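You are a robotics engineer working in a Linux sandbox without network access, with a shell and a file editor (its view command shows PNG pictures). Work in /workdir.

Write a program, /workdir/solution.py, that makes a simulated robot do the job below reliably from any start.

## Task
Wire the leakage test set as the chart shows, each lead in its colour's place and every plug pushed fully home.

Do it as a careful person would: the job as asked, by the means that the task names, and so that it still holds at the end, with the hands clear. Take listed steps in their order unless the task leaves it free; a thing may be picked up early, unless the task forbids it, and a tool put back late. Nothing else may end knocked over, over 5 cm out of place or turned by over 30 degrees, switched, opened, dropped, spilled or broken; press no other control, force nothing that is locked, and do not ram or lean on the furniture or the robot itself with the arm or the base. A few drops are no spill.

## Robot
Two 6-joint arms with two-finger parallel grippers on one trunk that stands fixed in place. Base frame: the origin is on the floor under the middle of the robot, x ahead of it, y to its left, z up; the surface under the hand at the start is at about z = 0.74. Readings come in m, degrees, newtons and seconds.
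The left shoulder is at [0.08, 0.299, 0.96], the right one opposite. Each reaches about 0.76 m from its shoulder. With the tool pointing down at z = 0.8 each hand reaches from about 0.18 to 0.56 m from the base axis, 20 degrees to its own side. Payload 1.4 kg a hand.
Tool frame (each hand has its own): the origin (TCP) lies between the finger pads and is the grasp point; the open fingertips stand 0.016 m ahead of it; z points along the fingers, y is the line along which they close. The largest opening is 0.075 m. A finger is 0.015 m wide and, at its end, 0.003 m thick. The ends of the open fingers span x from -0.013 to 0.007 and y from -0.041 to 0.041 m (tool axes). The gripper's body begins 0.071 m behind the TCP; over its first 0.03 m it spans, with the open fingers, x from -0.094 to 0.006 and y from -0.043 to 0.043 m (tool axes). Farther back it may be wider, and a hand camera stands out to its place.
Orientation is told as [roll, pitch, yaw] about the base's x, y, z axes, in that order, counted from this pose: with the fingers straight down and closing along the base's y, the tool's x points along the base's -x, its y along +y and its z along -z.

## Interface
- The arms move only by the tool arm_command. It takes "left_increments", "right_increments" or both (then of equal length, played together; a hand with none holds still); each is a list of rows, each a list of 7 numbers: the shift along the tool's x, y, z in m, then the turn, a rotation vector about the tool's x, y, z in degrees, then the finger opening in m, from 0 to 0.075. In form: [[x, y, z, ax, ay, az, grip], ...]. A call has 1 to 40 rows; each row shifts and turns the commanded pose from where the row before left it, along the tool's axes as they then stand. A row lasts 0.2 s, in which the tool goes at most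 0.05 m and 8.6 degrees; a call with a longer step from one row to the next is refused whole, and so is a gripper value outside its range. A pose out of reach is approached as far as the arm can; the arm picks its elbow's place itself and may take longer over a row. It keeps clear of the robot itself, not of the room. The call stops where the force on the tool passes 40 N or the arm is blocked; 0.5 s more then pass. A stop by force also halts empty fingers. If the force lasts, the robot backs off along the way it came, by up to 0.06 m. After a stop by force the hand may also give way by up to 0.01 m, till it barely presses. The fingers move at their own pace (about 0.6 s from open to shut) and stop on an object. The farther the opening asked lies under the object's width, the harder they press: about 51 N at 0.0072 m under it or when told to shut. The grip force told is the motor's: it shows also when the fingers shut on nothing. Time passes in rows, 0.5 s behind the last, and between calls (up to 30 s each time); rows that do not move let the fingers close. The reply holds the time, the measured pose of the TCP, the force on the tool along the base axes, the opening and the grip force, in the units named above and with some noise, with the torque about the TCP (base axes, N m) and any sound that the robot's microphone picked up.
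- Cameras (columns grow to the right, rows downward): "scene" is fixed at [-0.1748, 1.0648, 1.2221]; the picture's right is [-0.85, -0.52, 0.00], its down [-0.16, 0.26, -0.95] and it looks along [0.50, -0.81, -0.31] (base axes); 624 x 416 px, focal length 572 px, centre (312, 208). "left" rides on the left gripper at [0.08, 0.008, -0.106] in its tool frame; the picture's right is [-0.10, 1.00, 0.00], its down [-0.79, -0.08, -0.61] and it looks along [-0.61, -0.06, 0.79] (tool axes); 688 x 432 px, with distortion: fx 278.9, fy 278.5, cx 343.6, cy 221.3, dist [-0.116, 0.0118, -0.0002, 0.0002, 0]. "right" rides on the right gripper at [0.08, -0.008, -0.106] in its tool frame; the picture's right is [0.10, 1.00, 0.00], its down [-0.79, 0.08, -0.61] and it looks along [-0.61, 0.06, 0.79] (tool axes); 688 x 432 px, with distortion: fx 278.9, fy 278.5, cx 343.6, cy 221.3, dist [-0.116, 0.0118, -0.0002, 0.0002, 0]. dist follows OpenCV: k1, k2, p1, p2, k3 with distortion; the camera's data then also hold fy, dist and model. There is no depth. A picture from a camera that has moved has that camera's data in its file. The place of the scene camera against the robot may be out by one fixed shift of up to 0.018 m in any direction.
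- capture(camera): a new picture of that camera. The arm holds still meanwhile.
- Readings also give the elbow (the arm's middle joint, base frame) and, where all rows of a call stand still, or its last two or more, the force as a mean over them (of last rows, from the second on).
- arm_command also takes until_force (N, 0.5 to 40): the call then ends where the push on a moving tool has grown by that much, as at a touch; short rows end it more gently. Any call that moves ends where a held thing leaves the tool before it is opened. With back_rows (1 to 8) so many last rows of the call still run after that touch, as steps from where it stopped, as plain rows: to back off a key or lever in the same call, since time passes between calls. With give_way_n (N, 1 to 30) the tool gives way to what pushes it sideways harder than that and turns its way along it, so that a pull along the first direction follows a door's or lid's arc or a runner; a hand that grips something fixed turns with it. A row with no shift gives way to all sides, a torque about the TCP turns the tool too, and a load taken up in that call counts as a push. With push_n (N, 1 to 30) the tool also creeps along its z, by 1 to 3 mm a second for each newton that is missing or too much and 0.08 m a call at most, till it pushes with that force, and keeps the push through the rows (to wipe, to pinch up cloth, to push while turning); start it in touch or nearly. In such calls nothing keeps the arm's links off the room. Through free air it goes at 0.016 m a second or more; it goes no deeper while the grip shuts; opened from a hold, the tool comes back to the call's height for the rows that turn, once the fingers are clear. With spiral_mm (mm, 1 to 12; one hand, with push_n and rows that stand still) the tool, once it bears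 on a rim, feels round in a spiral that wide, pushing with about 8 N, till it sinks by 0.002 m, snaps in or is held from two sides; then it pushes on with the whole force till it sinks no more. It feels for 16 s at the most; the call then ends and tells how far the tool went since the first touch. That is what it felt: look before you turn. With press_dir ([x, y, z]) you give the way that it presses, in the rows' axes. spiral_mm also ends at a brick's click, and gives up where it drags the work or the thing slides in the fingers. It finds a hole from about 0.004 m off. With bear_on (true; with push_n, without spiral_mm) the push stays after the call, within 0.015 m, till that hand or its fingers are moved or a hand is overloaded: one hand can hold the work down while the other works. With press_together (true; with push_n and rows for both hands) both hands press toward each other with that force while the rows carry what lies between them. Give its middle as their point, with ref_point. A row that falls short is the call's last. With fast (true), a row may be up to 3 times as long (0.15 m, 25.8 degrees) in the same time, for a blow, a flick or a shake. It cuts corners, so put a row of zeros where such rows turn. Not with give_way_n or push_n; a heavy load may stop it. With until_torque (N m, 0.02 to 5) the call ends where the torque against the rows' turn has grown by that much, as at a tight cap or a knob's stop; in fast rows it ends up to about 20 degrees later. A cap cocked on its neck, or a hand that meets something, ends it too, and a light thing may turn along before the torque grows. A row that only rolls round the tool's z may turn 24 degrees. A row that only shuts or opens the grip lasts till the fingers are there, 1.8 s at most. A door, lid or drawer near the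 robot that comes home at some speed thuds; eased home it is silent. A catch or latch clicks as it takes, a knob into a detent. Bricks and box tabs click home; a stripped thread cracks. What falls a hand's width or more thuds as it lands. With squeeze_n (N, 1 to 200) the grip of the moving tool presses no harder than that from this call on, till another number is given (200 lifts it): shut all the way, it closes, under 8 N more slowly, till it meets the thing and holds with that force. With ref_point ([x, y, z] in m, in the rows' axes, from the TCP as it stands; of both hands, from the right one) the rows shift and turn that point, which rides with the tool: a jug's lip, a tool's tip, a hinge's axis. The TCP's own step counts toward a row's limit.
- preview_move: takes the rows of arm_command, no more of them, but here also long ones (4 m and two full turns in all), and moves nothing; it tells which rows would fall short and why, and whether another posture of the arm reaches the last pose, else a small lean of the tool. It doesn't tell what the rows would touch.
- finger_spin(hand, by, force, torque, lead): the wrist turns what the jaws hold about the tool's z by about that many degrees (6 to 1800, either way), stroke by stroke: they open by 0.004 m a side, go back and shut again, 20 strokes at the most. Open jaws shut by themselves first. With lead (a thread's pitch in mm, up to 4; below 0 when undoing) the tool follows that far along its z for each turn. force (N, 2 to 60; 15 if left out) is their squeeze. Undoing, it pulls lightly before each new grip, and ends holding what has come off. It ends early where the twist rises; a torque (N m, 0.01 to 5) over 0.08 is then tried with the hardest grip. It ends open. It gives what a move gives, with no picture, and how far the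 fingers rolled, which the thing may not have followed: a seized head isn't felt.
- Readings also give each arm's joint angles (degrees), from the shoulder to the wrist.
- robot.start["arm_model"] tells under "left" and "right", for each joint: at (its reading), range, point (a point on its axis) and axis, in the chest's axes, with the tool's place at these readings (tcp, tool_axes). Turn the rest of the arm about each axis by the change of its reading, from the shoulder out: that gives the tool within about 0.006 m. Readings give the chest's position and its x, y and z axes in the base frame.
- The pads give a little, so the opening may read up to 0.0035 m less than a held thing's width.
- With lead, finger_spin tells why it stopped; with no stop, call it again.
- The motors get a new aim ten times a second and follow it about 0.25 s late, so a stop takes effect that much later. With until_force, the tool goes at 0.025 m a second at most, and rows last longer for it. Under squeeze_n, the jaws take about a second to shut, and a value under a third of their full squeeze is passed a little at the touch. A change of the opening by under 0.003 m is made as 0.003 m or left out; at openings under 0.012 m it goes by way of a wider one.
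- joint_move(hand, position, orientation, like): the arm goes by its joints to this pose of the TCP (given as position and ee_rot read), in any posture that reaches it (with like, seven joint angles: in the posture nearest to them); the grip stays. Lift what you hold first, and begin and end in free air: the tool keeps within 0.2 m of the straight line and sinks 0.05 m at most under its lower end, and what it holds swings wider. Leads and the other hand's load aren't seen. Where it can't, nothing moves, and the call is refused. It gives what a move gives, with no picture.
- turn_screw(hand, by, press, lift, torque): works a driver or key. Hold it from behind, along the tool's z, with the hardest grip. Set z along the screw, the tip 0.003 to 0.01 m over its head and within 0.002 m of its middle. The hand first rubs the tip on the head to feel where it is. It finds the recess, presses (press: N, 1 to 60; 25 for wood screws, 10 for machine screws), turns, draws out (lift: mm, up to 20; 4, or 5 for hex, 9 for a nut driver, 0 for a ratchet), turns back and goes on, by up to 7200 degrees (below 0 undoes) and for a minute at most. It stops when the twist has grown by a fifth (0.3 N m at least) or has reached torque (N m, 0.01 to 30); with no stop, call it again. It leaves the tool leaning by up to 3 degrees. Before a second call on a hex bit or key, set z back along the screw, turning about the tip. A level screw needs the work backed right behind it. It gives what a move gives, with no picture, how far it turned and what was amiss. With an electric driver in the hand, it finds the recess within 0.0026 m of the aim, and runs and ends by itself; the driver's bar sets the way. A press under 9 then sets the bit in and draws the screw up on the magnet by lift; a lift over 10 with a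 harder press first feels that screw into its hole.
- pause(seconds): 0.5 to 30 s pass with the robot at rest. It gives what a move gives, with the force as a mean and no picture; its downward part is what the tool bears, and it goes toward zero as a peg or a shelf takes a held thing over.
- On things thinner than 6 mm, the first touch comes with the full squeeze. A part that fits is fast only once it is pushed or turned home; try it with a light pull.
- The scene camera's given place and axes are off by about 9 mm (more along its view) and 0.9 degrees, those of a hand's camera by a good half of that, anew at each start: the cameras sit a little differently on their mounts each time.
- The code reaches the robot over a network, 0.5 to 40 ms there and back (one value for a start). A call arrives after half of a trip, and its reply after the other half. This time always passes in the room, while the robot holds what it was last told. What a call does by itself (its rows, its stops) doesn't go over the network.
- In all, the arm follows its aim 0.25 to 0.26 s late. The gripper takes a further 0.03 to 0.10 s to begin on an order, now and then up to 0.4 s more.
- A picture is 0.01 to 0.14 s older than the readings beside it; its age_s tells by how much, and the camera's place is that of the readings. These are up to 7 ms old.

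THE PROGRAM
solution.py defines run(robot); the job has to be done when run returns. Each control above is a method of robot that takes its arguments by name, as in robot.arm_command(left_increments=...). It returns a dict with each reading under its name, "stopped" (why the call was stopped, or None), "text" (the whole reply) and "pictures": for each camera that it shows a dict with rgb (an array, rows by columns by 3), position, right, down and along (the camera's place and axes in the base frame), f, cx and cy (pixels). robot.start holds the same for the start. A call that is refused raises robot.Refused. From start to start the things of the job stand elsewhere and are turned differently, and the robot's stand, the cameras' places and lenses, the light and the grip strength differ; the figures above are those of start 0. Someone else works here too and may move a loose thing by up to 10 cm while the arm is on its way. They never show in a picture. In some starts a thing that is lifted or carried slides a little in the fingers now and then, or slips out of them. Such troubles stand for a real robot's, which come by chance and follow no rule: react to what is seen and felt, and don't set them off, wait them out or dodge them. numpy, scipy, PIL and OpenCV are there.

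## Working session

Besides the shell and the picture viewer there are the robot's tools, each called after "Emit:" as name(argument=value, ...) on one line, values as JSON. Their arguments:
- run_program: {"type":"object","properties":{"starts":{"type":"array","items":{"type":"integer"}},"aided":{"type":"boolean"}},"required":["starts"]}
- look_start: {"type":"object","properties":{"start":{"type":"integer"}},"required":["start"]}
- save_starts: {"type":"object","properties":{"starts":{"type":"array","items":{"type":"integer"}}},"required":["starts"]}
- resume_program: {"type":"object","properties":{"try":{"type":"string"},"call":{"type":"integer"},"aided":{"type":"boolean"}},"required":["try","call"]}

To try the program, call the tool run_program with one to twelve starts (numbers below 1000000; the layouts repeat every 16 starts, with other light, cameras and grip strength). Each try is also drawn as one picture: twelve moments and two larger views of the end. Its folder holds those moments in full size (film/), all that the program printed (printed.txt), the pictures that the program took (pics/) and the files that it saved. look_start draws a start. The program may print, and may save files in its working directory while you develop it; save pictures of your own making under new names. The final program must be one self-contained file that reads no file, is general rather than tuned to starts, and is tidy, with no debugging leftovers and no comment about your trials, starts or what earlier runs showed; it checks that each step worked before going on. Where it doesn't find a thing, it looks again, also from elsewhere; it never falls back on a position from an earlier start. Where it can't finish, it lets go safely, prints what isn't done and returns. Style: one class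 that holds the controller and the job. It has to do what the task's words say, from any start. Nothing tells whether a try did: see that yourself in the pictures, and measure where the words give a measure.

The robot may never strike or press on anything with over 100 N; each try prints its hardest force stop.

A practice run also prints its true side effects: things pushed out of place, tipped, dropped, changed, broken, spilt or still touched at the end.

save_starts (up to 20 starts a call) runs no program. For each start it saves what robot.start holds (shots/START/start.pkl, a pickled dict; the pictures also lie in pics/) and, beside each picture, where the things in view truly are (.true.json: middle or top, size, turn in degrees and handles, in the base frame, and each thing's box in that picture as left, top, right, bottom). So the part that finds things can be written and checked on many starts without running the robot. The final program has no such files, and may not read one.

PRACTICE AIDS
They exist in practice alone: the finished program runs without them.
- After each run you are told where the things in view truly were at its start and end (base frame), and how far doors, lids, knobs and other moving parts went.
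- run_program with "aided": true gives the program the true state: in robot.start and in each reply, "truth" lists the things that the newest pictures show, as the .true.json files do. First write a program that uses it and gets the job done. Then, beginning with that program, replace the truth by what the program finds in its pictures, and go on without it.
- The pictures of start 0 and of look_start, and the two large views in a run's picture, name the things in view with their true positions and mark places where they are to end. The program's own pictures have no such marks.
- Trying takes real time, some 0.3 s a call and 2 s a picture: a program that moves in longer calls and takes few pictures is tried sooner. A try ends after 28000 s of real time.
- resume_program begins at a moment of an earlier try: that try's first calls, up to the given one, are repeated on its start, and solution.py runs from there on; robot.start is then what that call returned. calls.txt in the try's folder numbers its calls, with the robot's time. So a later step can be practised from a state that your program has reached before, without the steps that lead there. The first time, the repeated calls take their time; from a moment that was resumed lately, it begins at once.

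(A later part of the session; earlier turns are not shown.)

```bash
cd /workdir && sed -n 420,830p final_new.py
```

```text
        ring = np.c_[0 * angles, np.cos(angles), np.sin(angles)]
        parts = [([0, y, SOCKET_Z] + SOCKET_RADIUS * ring, -ring)
                 for socket, y in enumerate(SOCKET_Y) if socket not in self.plugged]
        for middle, half in PANELS:
            top = np.linspace([0, middle - 0.9 * half, PANEL_TOP], [0, middle + 0.9 * half, PANEL_TOP], 20)
            parts.append((top, np.tile([0.0, 0.0, 1.0], (20, 1))))
            for side in (-1.0, 1.0):
                edge = np.linspace([0, middle + side * half, 0.009], [0, middle + side * half, PANEL_TOP - 0.005], 14)
                parts.append((edge, np.tile([0.0, side, 0.0], (14, 1))))
        return np.vstack([part[0] for part in parts]), np.vstack([part[1] for part in parts])

    def fit_panels(self, view, spread, reaches):
        """True the view's pose on the panels' edges; returns how many fit and their information."""
        points, normals = self.panel_outline()
        placed = prior = inverse(view.pose)
        lever = np.eye(6)
        lever[:3, 3:] = np.cross(np.eye(3), view.pose[:3, 3]).T
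        stiffness = lever.T @ np.diag(spread ** -2) @ lever
        for reach in reaches:
            turn = placed[:3, :3].T
            pixels, across = self.outline_in(view.lens, apply(placed, points), normals @ turn,
                                             np.cross([1, 0, 0], normals) @ turn)
            offsets, falls = self.find_edges(view.rgb, pixels, across, reach)
            found = falls > 0.04 * sample(view.rgb, pixels).mean(1) + 0.5
            found &= sample(self.clear_mask(view), pixels) > 0.99
            if found.sum() < 40:
                return 0, None
            targets = pixels + offsets[:, None] * across
            edges = [(view.lens, pose(), points[found], targets[found], across[found])]
            placed, miss, information = self.align(edges, placed, prior, stiffness, reach / 5)
        view.pose = inverse(placed)
        return (np.abs(miss) < 0.5).sum(), information

    def sighting(self, view, information):
        """What a view tells about the arm's errors, allowing for the play of the joints."""
        lever = np.eye(6)
        lever[:3, 3:] = -np.cross(np.eye(3), view.pose[:3, 3]).T
        play = lever @ np.diag(np.r_[[0.0007] * 3, [0.0025] * 3] ** 2) @ lever.T
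        covariance = np.linalg.inv(information + np.eye(6)) + play
        return SimpleNamespace(hand=view.hand, posture=view.posture, read=view.read, inverse=inverse(view.pose),
                               weight=np.linalg.inv(np.linalg.cholesky(covariance)))

    @staticmethod
    def dark_discs(view):
        """Pixels and contrast of dark discs on a lighter ground."""
        grey = np.log(view.rgb.mean(2) + 8)
        best = np.zeros_like(grey)
        for radius, flatness in itertools.product((4, 5, 6.3, 8, 10, 12.5), (0.7, 1.0)):
            smooth = cv2.GaussianBlur(grey, (0, 0), 0.2 * radius)
            contrast = []
            for angle in np.arange(8) * np.pi / 4:
                dx, dy = radius * np.cos(angle), radius * flatness * np.sin(angle)
                outer, inner = (cv2.warpAffine(smooth, np.float32([[1, 0, k * dx], [0, 1, k * dy]]), grey.shape[::-1],
                                               borderMode=cv2.BORDER_REPLICATE) for k in (1.4, 0.6))
                contrast.append(outer - inner)
            best = np.maximum(best, (np.min(contrast, 0) + np.mean(contrast, 0) - np.std(contrast, 0)) / 2)
        rows, columns = np.nonzero((best == cv2.dilate(best, np.ones((9, 9)))) & (best > 0.15))
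        order = np.argsort(-best[rows, columns])[:40]
        return np.c_[columns, rows][order].astype(float), best[rows, columns][order]

    def find_sockets(self, view):
        """Match the row of sockets with no idea of its place; returns a sighting or None."""
        pixels, contrast = self.dark_discs(view)
        rays = self.rays(view.lens, pixels) @ view.read[:3, :3].T if len(pixels) else []
        worth, lines = np.minimum(2 * contrast, 1), set()
        for first, second in itertools.combinations(rays, 2):
            normal = unit(np.cross(first, second))
            if abs(normal[1]) < 0.5:
                lines.add(tuple(np.nonzero(np.abs(rays @ normal) * view.lens["f"] < 2)[0]))
        triples = SOCKET_Y[np.array(list(itertools.combinations(range(10), 3)))]
        share = (triples[:, 0] - triples[:, 1]) / (triples[:, 0] - triples[:, 2])
        best_score, best = 0, None
        for line in sorted(lines, key=lambda members: -worth[list(members)].sum())[:4]:
            line = np.array(sorted(line, key=lambda index: -rays[index, 1]))
            for left, middle, right in itertools.combinations(rays[line], 3):
                parts = np.linalg.lstsq(np.c_[left, right], middle, rcond=None)[0]
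                first = np.outer(parts[0] / (1 - share), left)
                span = first - np.outer(parts[1] / share, right)
                first *= ((triples[:, 0] - triples[:, 2]) / np.linalg.norm(span, axis=1))[:, None]
                span = unit(span)
                rows = first[:, None] + (SOCKET_Y - triples[:, :1])[..., None] * span[:, None]
                height = rows[:, :, 2].mean(1) + view.read[2, 3] - self.errors[2] - SOCKET_Z
                for row in rows[(span[:, 1] > 0.9) & (np.abs(span[:, 2]) < 0.17) & (np.abs(height) < 0.07)]:
                    miss = np.linalg.norm(np.cross(row[:, None], rays[line]), axis=2) / 0.003
                    score = (np.clip(1 - miss.min(1) ** 2, 0, 1) * worth[line[miss.argmin(1)]]).sum()
                    if score > best_score:
                        best_score, best = score, (row, miss.min(1) < 1, line[miss.argmin(1)])
        if best is None or best[1].sum() < 8:
            return None
        row, matched, discs = best
        along = unit(row[0] - row[-1])
        ahead = unit(np.cross(along, [0, 0, 1]))
        bench = pose()
        bench[:3, :3] = np.c_[ahead, along, np.cross(ahead, along)]
        bench[:3, 3] = view.read[:3, 3] + row.mean(0) - bench[:3, :3] @ [0, SOCKET_Y.mean(), SOCKET_Z]
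        points = np.repeat(np.c_[np.zeros(10), SOCKET_Y, np.full(10, SOCKET_Z)][matched], 2, 0)
        placed = inverse(view.read) @ bench
        targets = np.repeat(pixels[discs[matched]], 2, 0)
        edges = [(view.lens, pose(), points, targets, np.tile(np.eye(2), (matched.sum(), 1)))]
        placed, _, information = self.align(edges, placed, placed, 100 * np.eye(6), 1.0)
        view.pose = inverse(placed)
        return self.sighting(view, information)

    def refit_views(self, views):
        """Calibrate on the panels' edges in these views; returns the views in which they fit."""
        for leans in (np.radians([-3, -1.5, 0, 1.5, 3]), [0.0]):
            sightings, good = [], []
            for view in views:
                self.predict(view)
                start, fits = view.pose, []
                for lean in leans:
                    view.pose = self.turn_about(np.array([0, 1, 0]), np.array([0, 0, SOCKET_Z]), lean) @ start
                    fits.append(self.fit_panels(view, np.r_[[0.01] * 3, [0.03] * 3], (5, 3, 2, 2)) + (view.pose,))
                count, information, view.pose = max(fits, key=lambda fit: fit[0])
                if count > 110:
                    sightings.append(self.sighting(view, information))
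                    good.append(view)
            if len(good) < 3:
                return []
            self.sightings = [old for old in self.sightings if old.hand != views[0].hand] + sightings
            self.calibrate()
        return good

    def find_fingertips(self, views):
        """Place the fingertips in the camera's frame, from pictures with the fingers open."""
        hand, lens = views[0].hand, views[0].lens
        grey = np.sort([view.rgb.mean(2) / np.median(view.rgb) for view in views], 0)[-2:].mean(0)
        nominal = inverse(self.mount[hand]) @ pose(FINGERTIPS)
        tips = []
        for side in (-1, 1):
            corner = self.project(lens, apply(nominal, [0, side * views[0].gap / 2, 0]))
            grid = corner + np.stack(np.meshgrid(*[np.arange(-34, 34, 0.25)] * 2), -1)
            patch = sample(grey.astype(np.float32), grid)
            dark = patch < (np.percentile(patch, 4) + np.percentile(patch, 70)) / 2
            labels = cv2.connectedComponents(dark.astype(np.uint8))[1]
            finger = grid[labels == np.bincount(labels[-1], dark[-1]).argmax()]
            end = finger[finger[:, 1] < finger[:, 1].min() + 1.6]
            tips.append([end[:, 0].mean(), finger[:, 1].min()])
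        rays = self.rays(lens, tips)
        across = nominal[:3, 1]
        depths = np.linalg.lstsq(np.c_[-rays[0], rays[1]], across * (views[0].gap + 0.0022), rcond=None)[0]
        found = nominal.copy()
        found[:3, 3] = depths @ rays / 2
        if distance(found, nominal) > 0.02:
            return False
        self.fingertips[hand] = found
        return True

    # ---------------------------------------------------------------- the plugs

    def note_bench_colour(self, views):
        grid = np.array(list(itertools.product(np.arange(-0.2, -0.02, 0.01), np.arange(-0.2, 0.2, 0.01), [0])))
        colours = []
        for view in views:
            pixels = self.pixels(view, grid)
            colours.append(sample(view.rgb, pixels)[sample(self.clear_mask(view), pixels) > 0.99])
        self.bench_colour[views[0].hand] = np.median(np.vstack(colours), 0)

    def likeness(self, view, colour):
        """How much each pixel looks like the lead of this colour (0 to 1)."""
        if colour not in view.maps:
            bench = self.bench_colour[view.hand]
            logs = np.log((view.rgb + 5 * bench / bench.mean()) / bench)
            hue = np.stack([logs[..., 0] - logs[..., 1], logs[..., 2] - logs[..., 1]], -1)
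            own = np.array(HUES[colour])
            share = hue @ own / (own @ own)
            if colour == "black":
                size = int(0.04 * view.lens["f"] / (view.pose[2, 3] + 0.05))
                lit = cv2.blur(cv2.morphologyEx(logs.min(2), cv2.MORPH_CLOSE, np.ones((size, size))), (size // 2,) * 2)
                grey = np.clip(cv2.GaussianBlur(share, (0, 0), 0.8), -0.3, 1)
                ground = cv2.blur(cv2.morphologyEx(grey, cv2.MORPH_OPEN, np.ones((size, size))), (3, 3))
                dark = ramp(np.minimum(lit - logs.max(2), 0.45) + 0.35 * grey, 0.3, 0.55)
                result = np.maximum(dark, ramp(grey - np.maximum(ground, 0), 0.45, 0.7)) * self.open_to(view, colour)
            else:
                aside = np.abs(hue @ [own[1], -own[0]]) / np.linalg.norm(own)
                result = ramp(share, 0.25, 0.55) * ramp(aside - 0.4 * share * np.linalg.norm(own), 0.15, 0.0)
            view.maps[colour] = result.astype(np.float32)
        return view.maps[colour]

    def open_to(self, view, colour):
        """1 where no other brightly coloured lead may hide this one."""
        if (colour, "open") not in view.maps:
            others = np.max([self.likeness(view, other) for other in HUES if other not in (colour, "black")], 0)
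            view.maps[colour, "open"] = 1 - cv2.dilate(cv2.GaussianBlur(others, (0, 0), 0.6), np.ones((3, 3)))
        return view.maps[colour, "open"]

    def contrast(self, view, colour):
        """A picture that is bright on this colour's plugs and, but for black, blind to shadows."""
        if (colour, "contrast") not in view.maps:
            bench = unit(self.bench_colour[view.hand])
            own = bench * np.exp([HUES[colour][0], 0, HUES[colour][1]])
            weights = -np.ones(3) / 3 if colour == "black" else unit(own - bench * (own @ bench))
            view.maps[colour, "contrast"] = (view.rgb @ weights).astype(np.float32)
        return view.maps[colour, "contrast"]

    @staticmethod
    def plug_outline(eye):
        """Points and normals of a plug's outline seen from eye, and their part: 0 body, 1 relief, 2 pin."""
        core, parts = BODY - ROUNDING - RIM, []
        for axis, first, second in itertools.product(range(3), (-1, 1), (-1, 1)):
            i, j = (axis + 1) % 3, (axis + 2) % 3
            if (first * eye[i] > core[i]) != (second * eye[j] > core[j]):
                edge = np.zeros((12 if axis == 0 else 7, 3))
                edge[:, i], edge[:, j] = first * core[i], second * core[j]
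                edge[:, axis] = np.linspace(-0.9, 0.9, len(edge)) * core[axis]
                normal = unit(np.cross(np.eye(3)[axis], eye - edge[0]))
                normal *= np.sign(normal[i] * first + normal[j] * second)
                parts.append((edge + ROUNDING * normal, normal, 0))
        side = unit(np.cross([1, 0, 0], eye))
        for angle in np.radians(np.arange(15, 360, 15)):
            normal = np.cos(angle) * side + np.sin(angle) * unit(np.cross(eye, side))
            if abs(np.sin(2 * angle)) > 0.1:
                parts.append(([core * np.sign(normal) + ROUNDING * normal], normal, 0))
        share = np.linspace(0.15, 0.85, 6)[:, None]
        for normal in (side, -side):
            radii = RELIEF_RADII[0] + share * (RELIEF_RADII[1] - RELIEF_RADII[0])
            parts.append(((-BODY[0] + share * (RELIEF_END + BODY[0])) * [1, 0, 0] + radii * normal, normal, 1))
            parts.append(((BODY[0] + share * (PIN_TIP - BODY[0])) * [1, 0, 0] + PIN_RADIUS * normal, normal, 2))
        points = np.vstack([part[0] for part in parts])
        normals = np.vstack([np.tile(part[1], (len(part[0]), 1)) for part in parts])
        kinds = np.concatenate([np.full(len(part[0]), part[2]) for part in parts])
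        sight = eye - points + 1e-9
        ends = np.sort([(sign * (BODY + 0.0005) - points) / sight for sign in (-1, 1)], 0)
        behind_body = (kinds > 0) & (ends[0].max(1) < ends[1].min(1)) & (ends[1].min(1) > 0)
        crossed = (kinds == 0) & (np.abs(points @ side) < RELIEF_RADII[0] + 0.0004) & (points[:, 0] < 1e-4 - core[0])
        shown = ~behind_body & ~crossed
        return points[shown], normals[shown], kinds[shown]

    def plug_edges(self, view, colour, plug, reach, in_hand):
        """The edges that a picture shows near a plug's outline, and how many of them should show."""
        frame = inverse(view.pose)
        points, normals, kinds = self.plug_outline(inverse(frame @ plug)[:3, 3])
        seen, outward = apply(frame @ plug, points), normals @ (frame @ plug)[:3, :3].T
        pixels, across = self.outline_in(view.lens, seen, outward, unit(np.cross(seen, outward)))
        offsets, falls = self.find_edges(self.contrast(view, colour), pixels, across, reach)
        targets = pixels + offsets[:, None] * across
        shown = (sample(self.open_to(view, colour), pixels) > 0.7) & (kinds < 2)
        shown &= in_hand or sample(self.clear_mask(view), pixels) > 0.7
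        found = shown & (falls > 1.0) & (sample(self.likeness(view, colour), targets - 2 * across) > 0.25)
        return (view.lens, frame, points[found], targets[found], across[found]), max(shown.sum(), 0.6 * len(points))

    def fit_plug(self, views, colour, guess, spread, reaches=(4, 3, 2, 2), in_hand=False):
        """True a plug's pose on its outline; returns it with the share of the outline that fits."""
        plug = guess
        for reach in reaches:
            edges, counts = zip(*[self.plug_edges(view, colour, plug, reach, in_hand) for view in views])
            if min(len(edge[2]) for edge in edges) < 12:
                return guess, 0.0
            plug, miss, _ = self.align(edges, plug, guess, np.diag(np.asarray(spread) ** -2), reach / 4)
        return plug, (np.abs(miss) < 1).sum() / sum(counts)

    def resting(self, views, colour, guess, reaches=(4, 3, 2, 2)):
        """How a plug rests, by two pictures: as guessed unless they show it raised, tipped or rolled."""
        starts = [guess @ pose((0, 0, rise), (roll, 0, 0)) for rise, roll in ((0, 0), (0.002, 0.5), (0.002, -0.5))]
        fits = [self.fit_plug(views, colour, start, PROPPED, reaches) for start in starts]
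        plug, share = max(fits, key=lambda fit: fit[1])
        propped = plug[2, 3] > BODY[2] + 0.0016 or abs(plug[2, 0]) > 0.06
        return plug if propped and share > 0.5 and plug[2, 3] > BODY[2] else guess

    def plug_match(self, view, colour, plug, shifts=np.zeros((1, 3))):
        """How well a plug's shape fits the colour at each shift of this pose, and how much of it shows."""
        points, normals, kinds = self.plug_outline(apply(inverse(plug), view.pose[:3, 3]))
        inside, outside = (points - 0.0022 * normals)[kinds == 0], (points + 0.0025 * normals)[kinds < 2]
        ends = np.outer([-0.020, -0.024, -0.028, -0.032, 0.037, 0.040, 0.043, 0.046], [1, 0, 0])
        pixels = self.pixels(view, apply(plug, np.vstack([inside, ends, outside])) + shifts[:, None])
        shown = sample(self.clear_mask(view), pixels) * sample(self.open_to(view, colour), pixels)
        values = shown * sample(self.likeness(view, colour), pixels)
        body, tail, ahead, rim = ((values[:, part].sum(1) + 0.5) / (shown[:, part].sum(1) + 1)
                                  for part in np.split(np.arange(shown.shape[1]), len(inside) + np.array([0, 4, 8])))
        return 0.75 * (body - rim) + 0.25 * (tail - ahead), shown.mean(1)

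    def cable_match(self, view, colour, plug):
        """How well a thin line of this colour runs on behind a plug, and how much of that way shows."""
        lengths = np.arange(1, 19) * 0.003
        bends = np.array(list(itertools.product(np.linspace(-0.4, 0.4, 9), np.linspace(-30, 30, 21))))
        angles = heading(plug) + bends[:, :1] + bends[:, 1:] * lengths
        along = np.stack([np.cos(angles), np.sin(angles), 0 * angles], -1)
        paths = apply(plug, [RELIEF_END, 0, 0]) - np.cumsum(0.003 * along, 1)
        paths[..., 2] = 0.003 + 0.004 * np.exp(-lengths / 0.02)
        beside = 0.007 * np.cross([0, 0, 1], along)
        pixels = self.pixels(view, np.array([paths, paths - beside, paths + beside]))
        shown = sample(self.clear_mask(view) * self.open_to(view, colour), pixels[0])
        middle, left, right = sample(self.likeness(view, colour), pixels)
        ridge = (shown * (middle - np.maximum(left, right))).sum(1) / np.maximum(shown.sum(1), 8)
        return ridge.max(), shown[ridge.argmax()].mean()

    def plug_guesses(self, view, colour):
        """Poses at which plugs of one colour may lie, from one picture."""
        axes = np.arange(-0.42, -0.004, 0.0015), np.arange(-0.48, 0.48, 0.0015), [0.008]
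        grid = np.stack(np.meshgrid(*axes), -1)[:, :, 0]
        top = sample(self.likeness(view, colour) * self.clear_mask(view), self.pixels(view, grid))
        thick = 0.9 * cv2.GaussianBlur(top, (0, 0), 3) + 0.1 * cv2.GaussianBlur(top, (0, 0), 6)
        peaks = (thick == cv2.dilate(thick, np.ones((11, 11)))) & (thick > 0.42)
        shifts = np.array(list(itertools.product(*[np.arange(-0.009, 0.0091, 0.003)] * 2, [0])))
        yaws, guesses = np.radians(np.arange(0, 360, 12)), []
        for x, y, _ in grid[peaks][np.argsort(-thick[peaks])][:14]:
            scores = np.array([self.plug_match(view, colour, lying(x, y, yaw), shifts)[0] for yaw in yaws])
            for _ in range(3):
                turn, shift = np.unravel_index(scores.argmax(), scores.shape)
                if scores.max() > 0.35:
                    guess = pose(shifts[shift]) @ lying(x, y, yaws[turn])
                    for start in (guess, guess @ pose((-0.004, 0, 0), (0, 0, np.pi))):
                        guesses.append(self.fit_plug([view], colour, start, LYING)[0])
                alike = np.abs(np.sin(yaws - yaws[turn]))[:, None] < 0.7
                scores[alike & (np.abs((shifts - shifts[shift]) @ lying(0, 0, yaws[turn])[:3, 1]) < 0.008)] = 0
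        return guesses

    def plug_score(self, views, colour, plug):
        """How surely a plug of this colour lies at this pose with its cable behind it (0 to 1)."""
        parts = []
        for matcher in (self.plug_match, self.cable_match):
            values, shown = np.array([np.ravel(matcher(view, colour, plug)) for view in views]).T
            parts.append(max(0, values @ shown ** 3 / max((shown ** 3).sum(), 0.4)))
        return ramp(parts[0], 0.3, 0.9) * (0.4 + 0.6 * parts[1])

    def find_plugs(self, views, colour):
        """The plugs of one colour that lie on the bench, the surest first."""
        def rated(poses):
            return [SimpleNamespace(colour=colour, pose=plug, score=self.plug_score(views, colour, plug))
                    for plug in poses]

        flat = self.distinct(rated(guess for view in views for guess in self.plug_guesses(view, colour)), 0.05)[:6]
        return self.distinct(flat + rated(self.resting(views, colour, plug.pose) for plug in flat))

    @staticmethod
    def distinct(found, least=0.2):
        """The likely ones of these finds, the surest first, each plug once."""
        found = sorted(found, key=lambda plug: -plug.score)
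        return [plug for index, plug in enumerate(found)
                if plug.score > least and all(distance(plug.pose, other.pose) > 0.012 for other in found[:index])]

    # ---------------------------------------------------------------- the chart

    def chart_colours(self, view):
        """The colours of the chart's ten socket dots from left to right, or None."""
        wall = np.stack(np.meshgrid([0.25], np.arange(0.4, -0.3, -0.001), np.arange(0.4, 0.0, -0.001)), -1)[:, 0]
        picture = sample(view.rgb, self.pixels(view, wall.transpose(1, 0, 2))) + 5
        shade = picture / cv2.GaussianBlur(cv2.morphologyEx(picture, cv2.MORPH_CLOSE, np.ones((21, 21))), (0, 0), 3)
        ink = cv2.morphologyEx(1 - shade.min(2), cv2.MORPH_OPEN, cv2.getStructuringElement(cv2.MORPH_ELLIPSE, (7, 7)))
        blobs = cv2.GaussianBlur(ink, (0, 0), 2) - cv2.GaussianBlur(ink, (0, 0), 6)
        rows, columns = np.nonzero((blobs == cv2.dilate(blobs, np.ones((11, 11)))) & (blobs > 0.08))
        dots = np.c_[columns, rows][np.argsort(-blobs[rows, columns])[:150]].astype(float)
        even = (SOCKET_Y[0] - SOCKET_Y) / (SOCKET_Y[0] - SOCKET_Y[-1])
        slants = np.geomspace(0.64, 1 / 0.64, 13)[:, None]
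        shares = (slants * even / (1 + (slants - 1) * even))[..., None]
        tints, readings = sample(cv2.GaussianBlur(shade, (0, 0), 1), dots), []
        names = [min(INKS, key=lambda name: np.linalg.norm(np.log(tint / INKS[name]))) for tint in tints]
        for first, last in itertools.permutations(dots, 2):
            span = last - first
            if not 120 < span[0] < 500 or abs(span[1]) > 0.25 * span[0]:
                continue
            misses = np.linalg.norm(((first + shares * span)[:, :, None] - dots) * [1, 3], axis=3) / span[0]
            misses = misses[misses.min(2).sum(1).argmin()]
            colours = [names[index] for index in misses.argmin(1)]
            if misses.min(1).max() < 0.03 and all(colours.count(name) == 2 for name in INKS):
                readings.append((misses.min(1).sum(), colours))
        return min(readings)[1] if readings else None

    # ---------------------------------------------------------------- moving

    def rows_between(self, hand, here, aim, step):
        """Rows that take the commanded pose straight from one tool pose to another."""
        change = twist(inverse(here) @ aim)
        count = int(max(1, np.ceil(np.linalg.norm(change[:3]) / step), np.ceil(np.linalg.norm(change[3:]) / 0.12)))
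        shifts = [pose(turn=-change[3:] * index / count)[:3, :3] @ change[:3] / count for index in range(count)]
        return [np.r_[shift, np.degrees(change[3:] / count), self.grip[hand]].tolist() for shift in shifts]

    def play(self, hand, rows, **options):
        """Play rows on one hand; returns why they were cut short, or None."""
        for first in range(0, len(rows), 40):
            self.reading = self.robot.arm_command(**{hand + "_increments": rows[first:first + 40]}, **options)
            if self.reading["stopped"] or OUT_OF_REACH in self.reading["text"]:
                return self.reading["stopped"] or OUT_OF_REACH
        return None

    def still(self, hand, count=1):
        return [[0.0] * 6 + [self.grip[hand]]] * count

    def follow(self, hand, aims, step, **options):
        """Take the tool's reading through these poses, passing over those on the way that are out of
        reach; returns why it did not get to the last one, or None."""
        while True:
            starts = [self.tool_reading(hand)] + aims
            rows = [row for here, aim in zip(starts, aims) for row in self.rows_between(hand, here, aim, step)]
            stopped = self.play(hand, rows + self.still(hand), **options)
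            if stopped != OUT_OF_REACH or len(aims) == 1:
                return stopped
            distances = [np.linalg.norm(aim[:3, 3] - self.reading[hand + "_position"]) for aim in aims[:-1]]
            aims = aims[np.argmin(distances) + 1:]

    def move(self, hand, *targets, step=0.03, **options):
        """Take the hand through these poses on the bench; returns why it was stopped, or None."""
        return self.follow(hand, [self.aim_for(hand, target)[0] for target in targets], step, **options)

    def settle(self, hand, target, tolerance, force=SNAG):
        """Work off what the joints' friction leaves of the way to a pose; tolerance goes by the bench's axes."""
        for _ in range(8):
            here = self.where(hand)
            miss = twist(inverse(here) @ target)
            if np.all(np.abs(here[:3, 3] - target[:3, 3]) < tolerance) and np.linalg.norm(miss[3:]) < 0.012:
                break
            if self.force(hand) > force or self.move(hand, here @ pose(0.7 * miss[:3], 0.5 * miss[3:])):
                break

    def set_grip(self, hand, opening, **options):
        self.grip[hand] = opening
        self.play(hand, self.still(hand, 2), **options)

    def park(self, hand):
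        """Take a hand up and out to its own side."""
        here, rest = self.tool_reading(hand), hand_pose((0.28, 0.42 * SIDE[hand], 0.99), 0, 0)
```

```bash
cd /workdir && sed -n 830,1230p final_new.py
```

```text
        here, rest = self.tool_reading(hand), hand_pose((0.28, 0.42 * SIDE[hand], 0.99), 0, 0)
        if self.follow(hand, [pose((0, 0, max(0, 0.9 - here[2, 3]))) @ here, rest], 0.04):
            self.reading = self.robot.joint_move(hand=hand, position=rest[:3, 3].tolist(), orientation=[0, 0, 0],
                                                 like=list(self.robot.start[hand + "_joint angles"]))

    def on_bench(self, target):
        """A pose in the base frame as a pose on the bench."""
        return inverse(pose(self.errors[:3], (0, 0, self.errors[3]))) @ target

    def survey(self, hand):
        """Look at the instruments from all over the working space and calibrate this hand."""
        side, views = SIDE[hand], []
        self.set_grip(hand, OPEN)
        for x, y, z, yaw, tilt in SEARCH_POSES:
            self.follow(hand, [hand_pose((x, side * y, z), yaw, tilt)], 0.04)
            views.append(self.snap(hand))
            sighting = self.find_sockets(views[-1])
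            if sighting:
                break
        else:
            raise self.Stuck("the %s hand's camera does not find the sockets" % hand)
        self.sightings.append(sighting)
        self.calibrate()
        for x, y, z, yaw, tilt in SURVEY_POSES:
            target = hand_pose((x, side * y, z), side * yaw, tilt)
            if self.aim_for(hand, target)[1] > 3:
                self.move(hand, target, step=0.04)
                views.append(self.snap(hand))
                sighting = self.find_sockets(views[-1])
                if sighting:
                    self.sightings.append(sighting)
                    self.calibrate()
        if not self.find_fingertips(views):
            raise self.Stuck("the %s hand's fingertips do not show" % hand)
        views = self.refit_views(views)
        if not views:
            raise self.Stuck("the %s hand's camera does not make out the panels" % hand)
        self.note_bench_colour(views)
        return views

    # ---------------------------------------------------------------- finding the way

    def use(self, hand):
        """Make room for this hand."""
        if self.working != hand:
            self.park(self.working)
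        self.working = hand

    def travel(self, hand, target, height=0.1, step=0.03, **options):
        """Go to a pose by way of a height at which the fingers pass over plugs and cables."""
        start = self.where(hand)
        way = [pose((0, 0, max(0, height - end[2, 3]))) @ end for end in (start, target)]
        if np.linalg.norm(twist(inverse(start) @ target)[3:]) > 2.2:
            way.insert(1, hand_pose((way[0][:3, 3] + way[1][:3, 3]) / 2, 0, TILT))
        return self.move(hand, *way, target, step=step, **options)

    def shift(self, hand, *steps, **options):
        """Move the hand by these steps along the bench's axes, each counted from where it is now."""
        return self.move(hand, *[pose(step) @ self.where(hand) for step in steps], step=0.012, **options)

    def as_seen(self, view, target):
        """The pose to ask for so that the hand truly gets to the target, going by its last picture."""
        return self.where(view.hand) @ inverse(self.hand_in(view)) @ target

    def spare(self, hand, target):
        """The degrees that the joints have to spare at a pose and a little beyond and above it."""
        return min(self.aim_for(hand, pose(shift) @ target)[1] for shift in ((0.012, 0, 0), (0, 0, 0.06)))

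    def clearance(self, target, gap):
        """How far a hand at this pose stays from the instruments, the plugs in them and the robot's stand."""
        camera = lattice((0.05, 0.1), (-0.032, 0.032), (-0.15, -0.1))
        parts = [GRIPPER, camera] + [(FINGER + [0, gap / 2, 0]) * [1, side, 1] for side in (-1, 1)]
        points = apply(target, np.vstack([np.linspace(first, second, 12) for part in parts
                                          for first, second in itertools.combinations(part, 2)]))
        boxes = [((0, -0.236, -1), (0.2, 0.236, 0.075)), ((0.03, -0.236, -1), (0.2, -0.1, 0.11)),
                 ((-1, -1, -1), self.on_bench(pose(TRUNK))[:3, 3] + [0, 1, 0])]
        boxes += [((-0.038, y - 0.007, -1), (0, y + 0.007, 0.047)) for y in SOCKET_Y[list(self.plugged)]]
        return min(np.maximum(low - points, points - high).max(1).min() for low, high in boxes)

    def reaches(self, hand, target):
        return self.spare(hand, target) > 5 and self.clearance(target, 0.026) > 0.001

    def middle(self):
        """The y on the bench that lies straight ahead of the robot."""
        return self.on_bench(pose((0.4, 0, 0)))[1, 3]

    def overview(self, y, ahead=0.0):
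        """Two pictures from above of the bench around this y."""
        hand = self.working
        if SIDE[hand] * (y - self.middle()) < -0.06:
            hand = HANDS[1 - HANDS.index(hand)]
        self.use(hand)
        self.grip[hand] = OPEN
        views = []
        for x, aside in ((-0.2, -0.035), (-0.13, 0.035)):
            targets = [hand_pose((x + ahead, y + aside, 0.15), 0, tilt) for tilt in (3, 12, 24)]
            self.travel(hand, max(targets, key=lambda target: min(self.aim_for(hand, target)[1], 3)), step=0.04)
            views.append(self.look(hand))
        return views

    def clutter(self, views, points, but=None):
        """How much the leads, but for one, cover these places (0 to 1)."""
        total = weight = 0
        for view in views:
            pixels = self.pixels(view, points)
            shown = sample(self.clear_mask(view), pixels)
            leads = np.max([self.likeness(view, colour) for colour in HUES if colour != but], 0)
            if but:
                leads = leads * (1 - cv2.dilate(self.likeness(view, but), np.ones((3, 3))))
            total, weight = total + shown * sample(leads, pixels), weight + shown
        return (total + 0.01) / (weight + 0.1)

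    # ---------------------------------------------------------------- taking a plug and putting it down

    @staticmethod
    def hold_on(plug, turn=0, tilt=TILT, back=0.0):
        """The hand's pose on a resting plug, turned against it by some degrees or set back onto its cable,
        and the plug's pose in that hand once the fingers have squared it up."""
        pads = pose(apply(plug, [-0.007, 0, 0]), (0, 0, heading(plug) + np.radians(turn)))
        pads = pads @ pose(turn=(0, -np.arcsin(plug[2, 0]) * np.cos(np.radians(turn)), 0))
        grasp = pose(-back * plug[:3, 0] - [0, 0, min(back / 10, 0.0035)]) @ pads
        grasp = grasp @ hand_pose((-0.006, 0, -0.0025), 0, tilt)
        return grasp, inverse(grasp) @ pads @ pose(turn=(0, 0, np.pi * (abs(turn) > 90))) @ pose((0.007, 0, 0))

    def holds_plug(self, hand):
        return abs(self.gap(hand) - 2 * BODY[1] + 0.0008) < 0.002

    def rise_in_hand(self, view, held):
        """How far the plug has risen between the pads by the edges in the picture, or None if it has pivoted."""
        expected, logs = self.hand_in(view) @ held, np.log(view.rgb + 10)
        down, across = np.gradient(logs, axis=(0, 1))
        ridges = (2 * logs - np.roll(logs, 2, 0) - np.roll(logs, -2, 0)).mean(2)
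        rises = np.arange(-0.012, 0.0061, 0.00025)
        rear_edge = np.linspace([-0.0154, -0.005, 0.0064], [-0.0154, 0.005, 0.0064], 7)

        def strength(image, points):
            values = sample(image, self.pixels(view, points + rises[:, None, None] * expected[:3, 2]))
            values = np.linalg.norm(values, axis=2) if values.ndim == 3 else values
            return (values / (np.abs(values) + 0.15)).mean(1)

        outline, whole = {}, {}
        for pivot in range(-48, 4, 3):
            plug = expected @ pose(turn=(0, np.radians(pivot), 0))
            points, normals, kinds = self.plug_outline(apply(inverse(plug), view.pose[:3, 3]))
            ends = [points[(kinds == 0) & (np.abs(normals[:, 1]) < 0.75) & (end * points[:, 0] > 0)] for end in (-1, 1)]
            outline[pivot] = sum(strength(down, apply(plug, end)) for end in ends)
            outline[pivot] += 0.5 * strength(across, apply(plug, points[kinds == 1]))
            whole[pivot] = (outline[pivot] + strength(ridges, apply(plug, rear_edge))).max()
        if max(whole[pivot] for pivot in whole if pivot < -6) > max(whole[-3], whole[0], whole[3]) + 0.5:
            return None
        return rises[outline[0].argmax()] - RIM

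    def see_held(self, view, held):
        """The plug's pose in the hand as the picture shows it, or None if it has slid too far or is gone."""
        rise = self.rise_in_hand(view, held)
        if rise is None or abs(rise) > 0.005 or not self.holds_plug(view.hand):
            return None
        return held @ pose((0, 0, rise * (0.5 if abs(rise) < 0.002 else 1)))

    def held_alone(self, view, colour, held):
        """Whether the held plug is of this colour and no other cable runs over it between the fingers."""
        top, rear = (self.pixels(view, apply(self.hand_in(view) @ held, face)) for face in (
            lattice(np.linspace(-0.011, 0.011, 9), np.linspace(-0.004, 0.004, 11), [BODY[2]]),
            lattice([-BODY[0]], (-0.0055, -0.004, 0.004, 0.0055), np.linspace(-0.005, 0.005, 5))))
        edges = np.linalg.norm(sample(np.dstack(np.gradient(np.log(view.rgb + 10), axis=(0, 1))), top), axis=1)
        own = colour == "black" or sample(self.likeness(view, colour), rear).mean() > 0.25
        return own and sample(self.open_to(view, colour), top).mean() > 0.85 and (edges > 0.15).mean() < 0.35

    def way_in(self, views, colour, grasp, tried):
        """Where the shut fingers can come down beside or on a plug without landing on another cable,
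        as a shift from the grasp in its own level axes."""
        level = lying(*grasp[:2, 3], facing(grasp))
        column = lattice(np.linspace(-0.003, 0.013, 6), np.linspace(-0.007, 0.007, 8), (0.009, 0.018, 0.027))
        shifts = lattice((0, -0.016, 0.014), (0, -0.008, 0.008, -0.016, 0.016), [0])
        cost = self.clutter(views, apply(level, shifts[:, None] + column), colour).mean(1)
        cost += 2 * np.linalg.norm(shifts, axis=1) + [0.3 * tried.count(index) for index in range(len(shifts))]
        tried.append(cost.argmin())
        return level[:3, :3] @ shifts[cost.argmin()]

    def close_look(self, hand, plug, style):
        """Look at a plug from beside and from behind; returns the pictures and its pose, or None for that."""
        hover = pose((0, 0, 0.05)) @ self.hold_on(plug.pose, **style)[0]
        sides = [pose((0, 0, 0.03)) @ hover @ pose((0, aside, 0)) for aside in (-0.055, 0.055)]
        room = [min(self.spare(hand, side), 15) + min(1000 * self.clearance(side, 0.03), 15) for side in sides]
        self.travel(hand, sides[np.argmax(room)])
        views = [self.look(hand)]
        self.move(hand, pose((0, 0, 0.02)) @ hover, hover)
        if distance(self.where(hand), hover) > 0.02:
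            self.hands_failed.append(hand)
            raise self.Stuck("the %s hand does not get to a %s plug" % (hand, plug.colour))
        views.append(self.look(hand))
        flat = lying(*plug.pose[:2, 3], heading(plug.pose))
        flat, share = self.fit_plug(views[1:], plug.colour, flat, LYING, (8, 5, 3, 2))
        poses = [self.resting(views, plug.colour, guess, (6, 4, 3, 2)) for guess in (flat, plug.pose)]
        if poses[0] is flat and share > 0.7:
            poses = [flat]
        scores = [self.plug_score(views, plug.colour, seen) for seen in poses]
        return views, poses[np.argmax(scores)] if max(scores) > 0.25 else None

    def pick(self, hand, plug, style):
        """Shut the fingers on a plug or its cable; returns the plug's pose in the hand, or None.  The fingers
        come down shut and open only just above the plug, so that they part any cables that hang over it."""
        self.use(hand)
        self.grip[hand] = opening = 0.024 + 0.0003 * min(abs(style["turn"]), 180 - abs(style["turn"]))
        views, seen = self.close_look(hand, plug, style)
        if seen is None:
            self.mistaken.append(plug)
            return None
        plug.pose = seen
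        grasp, held = self.hold_on(seen, **style)
        if self.spare(hand, grasp) < -LEAST_BEND / 2:
            self.hands_failed += [hand] * 2
            return None
        aside = self.way_in(views, plug.colour, grasp, self.ways_tried)
        grasp = self.as_seen(views[1], grasp)
        self.set_grip(hand, 0.0)
        above = pose((0, 0, 0.02)) @ grasp
        self.move(hand, pose(aside + [0, 0, 0.025]) @ above, pose(aside + [0, 0, 0.001]) @ above, step=0.008)
        if aside.any():
            self.settle(hand, pose(aside) @ above, 0.002)
            self.move(hand, above, step=0.005)
        self.settle(hand, above, 0.0015)
        for narrower, aside in ((0, 0), (0.005, 0), (0, 0.0035), (0, -0.0035)):
            target = grasp @ pose((0, aside, 0))
            self.set_grip(hand, opening - narrower)
            if not self.move(hand, pose((0, 0, 0.001)) @ target, step=0.005, until_force=SNAG):
                self.settle(hand, target, 0.0013)
            if self.where(hand)[2, 3] < grasp[2, 3] + 0.004:
                self.set_grip(hand, 0.0)
                break
            self.move(hand, above, step=0.005)
            self.settle(hand, above, 0.0015)
        if self.grip[hand] > 0 or self.gap(hand) < (0.001 if style["back"] else 0.007):
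            self.setbacks += 1
            self.hands_failed.append(hand)
            self.let_go(hand)
            return None
        if style["back"]:
            return held
        view = self.look(hand)
        off = twist(inverse(self.hand_in(view) @ held) @ self.hold_on(seen)[0] @ self.hold_on(seen)[1])
        held = held @ pose(np.clip(off[:3], -0.004, 0.004) * [1, 0, 1], off[3:] * [0, 1, 0])
        return held

    def lift(self, hand, colour, held):
        """Raise the plug a little; returns whether it comes freely and alone."""
        back = -0.01 * (self.where(hand) @ held)[:3, 0]
        if not self.holds_plug(hand) or self.shift(hand, back + [0, 0, 0.006], back + [0, 0, 0.04], until_force=SNAG):
            return False
        view = self.look(hand)
        rise = self.rise_in_hand(view, held) if held[1, 1] > 0 else None
        return self.holds_plug(hand) and (rise is None or self.held_alone(view, colour, held @ pose((0, 0, rise))))

    def anchor(self, plug):
        """Where the other end of a plug's lead is."""
        ends = [self.seat(socket) for socket in self.sockets_of(plug.colour) if socket in self.plugged]
        return (ends + [twin.pose for twin in self.loose[plug.colour] if twin is not plug] + [plug.pose])[0][:2, 3]

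    def carry(self, hand, held, goal, anchor):
        """Take the held plug to a pose in an arc as high as its lead allows, whose other end is at the anchor.
        The cable thus comes out from under the plugged leads and is laid over them.  The first lead is kept low
        instead, so that it takes no loose lead along.  Returns whether the plug got there."""
        start, end = self.where(hand), goal @ inverse(held)
        heights = (0.075, 0.18) if len(self.plugged) > 1 else (0.05, 0.05)
        swing = facing(end) - facing(start)
        way = []
        for share in np.linspace(0, 1, 7):
            step = pose(turn=(0, 0, share * swing)) @ start
            step[:3, 3] = start[:3, 3] + share * (end[:3, 3] - start[:3, 3])
            step[0, 3] = min(step[0, 3], -0.085)
            step[2, 3] = np.clip(np.sqrt(max(0, SLACK ** 2 - np.sum((step[:2, 3] - anchor) ** 2))), *heights)
            while step[2, 3] > 0.095 and self.aim_for(hand, step)[1] < 3:
                step[2, 3] -= 0.02
            way.append(step)
        above = pose((0, 0, min(0.03, heights[1] - SOCKET_Z))) @ end
        stopped = self.move(hand, *way, above, end, step=0.02, until_force=SNAG)
        return not stopped and self.holds_plug(hand)

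    def let_go(self, hand):
        """Open the fingers a little and raise them, opening wider once they are above the cables."""
        self.set_grip(hand, 0.024)
        self.shift(hand, (-0.002, 0, 0.015))
        self.grip[hand] = 0.05
        self.shift(hand, (-0.002, 0, 0.01), (-0.006, 0, 0.045))

    def overhang(self, colours, places):
        """How far these places lie within the loops of such leads when plugged in (below 0: outside them)."""
        depths = [np.full(len(places), -1.0)]
        for colour in colours:
            left, right = SOCKET_Y[self.sockets_of(colour)]
            halves = [[(0, end), (-0.06, end)] + [(x, (left + right) / 2 + side * y) for x, y in LOOP]
                      for end, side in ((left, 1), (right, -1))]
            loop = np.float32(halves[0] + halves[1][::-1])
            depths.append([cv2.pointPolygonTest(loop, (float(place[0]), float(place[1])), True) for place in places])
        return np.max(depths, 0)

    def covered(self, plugs, order):
        """Those of these plugs over which other leads come to hang if the leads are plugged in this order."""
        return [plug for plug in plugs
                if self.overhang(order[:order.index(plug.colour)], [plug.pose[:, 3]])[0] > -LOOP_ROOM]

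    def free_spot(self, views, hand, held, plug, near, taker, sliding=False):
        """A pose for a plug on the bench near this place: clear of the leads and of their loops, on its own side
        of its twin, turned as its cable comes, and in reach of this hand and of the taker.  A plug that is to
        slide there needs a clear way as well."""
        anchor, front = self.anchor(plug), self.on_bench(pose(TRUNK))[0, 3] + 0.16
        spots = lattice(np.arange(max(front, -0.22), -0.065, 0.01), np.arange(-0.22, 0.241, 0.01))
        yaws = np.clip(3 * (spots[:, 1] - anchor[1]), -0.5, 0.5)
        patch = lattice(np.arange(-0.033, 0.037, 0.003), np.arange(-0.018, 0.019, 0.003), (-0.004, 0.018))
        patches = np.array([apply(lying(*spot, yaw), patch) for spot, yaw in zip(spots, yaws)])
        hanging = set(self.order[:self.order.index(plug.colour)] + list(self.plugged.values())) - {plug.colour}
        but = plug.colour if sliding else None
        cost = self.clutter(views, patches, but).mean(1) + 0.6 * np.linalg.norm(spots - near, axis=1)
        if sliding:
            slides = np.c_[spots - plug.pose[:2, 3], np.zeros(len(spots))]
            fingers = apply(plug.pose @ inverse(held), lattice((-0.01, 0), (-0.008, 0.008), [-0.005]))
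            ways = fingers + np.linspace(0, slides, 40, axis=1)[:, :, None]
            cost += 20 * self.clutter(views, ways, but).mean((1, 2)) * np.linalg.norm(slides, axis=1)
        cost += 4 * np.maximum(0, self.overhang(hanging, spots) + 1.5 * LOOP_ROOM)
        cost += 10 * np.maximum(0, np.linalg.norm(spots - anchor, axis=1) + 0.02 - SLACK)
        cost += sum(10 * np.maximum(0, SIDE[arm] * (self.middle() - spots[:, 1]) - 0.21) for arm in (hand, taker))
        for twin in self.loose[plug.colour]:
            if twin is not plug:
                line = apply(twin.pose, np.linspace((-0.08, 0, 0), (0.04, 0, 0), 13))[:, None, :2]
                cost += 10 * np.maximum(0, 0.03 - np.linalg.norm(line - spots, axis=2).min(0))
                cost += 6 * np.maximum(0, 0.03 - np.sign(plug.pose[1, 3] - anchor[1]) * (spots[:, 1] - anchor[1]))
        for turned in (False, True):
            for index in np.argsort(cost)[:80]:
                for share in (0.25, 0.5, 0.75, 1) if turned else (0, -0.8):
                    spot = lying(*spots[index], share * heading(plug.pose) if turned else (1 - share) * yaws[index])
                    if self.reaches(hand, spot @ inverse(held)) and (
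                            turned or self.reaches(taker, self.hold_on(spot)[0])):
                        return spot
        return lying(*plug.pose[:2, 3], heading(plug.pose))

    def slide_to(self, hand, held, spot):
        """Slide the held plug to this pose on the bench, as far as its lead lets it come, and let go."""
        target = spot @ inverse(held)
        if not self.travel(hand, pose((0, 0, 0.002)) @ target, 0.008, 0.01, until_force=SNAG):
            self.settle(hand, target, (0.008, 0.008, 0.004), force=5)
        self.let_go(hand)

    def lay_down(self, hand, held, spot):
        """Put the held plug on the bench, from behind so that its cable trails it."""
        behind = pose((0, 0, 0.006)) @ spot @ pose((-0.025, 0, 0)) @ inverse(held)
        if self.travel(hand, behind, 0.06, 0.015, until_force=SNAG) not in (None, OUT_OF_REACH):
            here = self.where(hand)
            self.shift(hand, (min(0, -0.07 - here[0, 3]), 0, 0.01 - here[2, 3]), until_force=SNAG)
            self.let_go(hand)
        else:
            self.slide_to(hand, held, spot)

    # ---------------------------------------------------------------- plugging in

    def at_socket(self, socket):
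        return self.seat(socket) @ inverse(self.hold_on(lying(0, 0))[1])

    def line_up(self, hand, socket, held, offset):
        """Bring the pin's tip just before its socket; returns the plug's pose in the hand and the gap that
        is left, or None for both if the plug has slid too far."""
        target = pose(offset - [PIN_LENGTH + 0.004, 0, 0]) @ self.seat(socket)
        for tries in range(6):
            view = self.look(hand)
            seen = self.see_held(view, held)
            if seen is None:
                return None, None
            miss = apply(self.hand_in(view) @ seen, [PIN_TIP, 0, 0]) - [0, SOCKET_Y[socket], SOCKET_Z] - offset
            if tries == 5 or tries and np.linalg.norm(miss[1:]) < 0.0009:
                return seen, -miss[0]
            aim = self.as_seen(view, target @ inverse(seen))
            self.move(hand, aim, step=0.008)
            self.settle(hand, aim, (0.0015, 0.0005, 0.0005))

    def press(self, hand, held, gap):
        """Push the held plug straight in, ever harder, and rock it where it sticks.  The soft joints are
        wound up so that their force acts along the pin.  Returns how deep the pin got, whether it went
        into the hole and whether it snapped home."""
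        start, origin = self.posture(hand, self.joint_reading(hand)), self.where(hand)
        bench = pose(turn=(0, 0, self.errors[3]))[:3, :3]
        tip = start.tool[:3, 3] + bench @ (apply(origin @ held, [PIN_TIP, 0, 0]) - apply(origin, -FINGERTIPS))
        jacobian = np.c_[np.cross(start.axes, tip - start.points), start.axes].T
        command, aside = start.tool, np.array([0.0, 0.0, -1.5])

        def lean(travel, force, pitch=0, yaw=0):
            nonlocal command
            joints = np.linalg.solve(jacobian, np.r_[bench[:, 0] * travel, bench @ np.radians([0, pitch, yaw])])
            joints += jacobian[:3].T @ bench @ (aside * min(1, force / 8) + [force, 0, 0]) / STIFFNESS
            aim = self.posture(hand, start.joints + np.degrees(joints)).tool
            stopped = self.play(hand, self.rows_between(hand, command, aim, 0.012) + self.still(hand, 3))
            command = self.posture(hand, self.joint_reading(hand)).tool if stopped else aim
            return stopped

        depth, depths, most, entered, snapped = max(0.002, -gap), {}, HARDEST_PUSH, False, False
        for force, pitch, yaw in PUSHES:
            push = min(force, most)
            stopped = lean(gap + depth + FLEX * push, push, pitch, yaw)
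            depths[force] = self.where(hand)[0, 3] - origin[0, 3] - gap - FLEX * push
            if snapped or stopped and not entered:
                break
            felt = bench.T @ self.reading[hand + "_ft_force"]
            if stopped:
```

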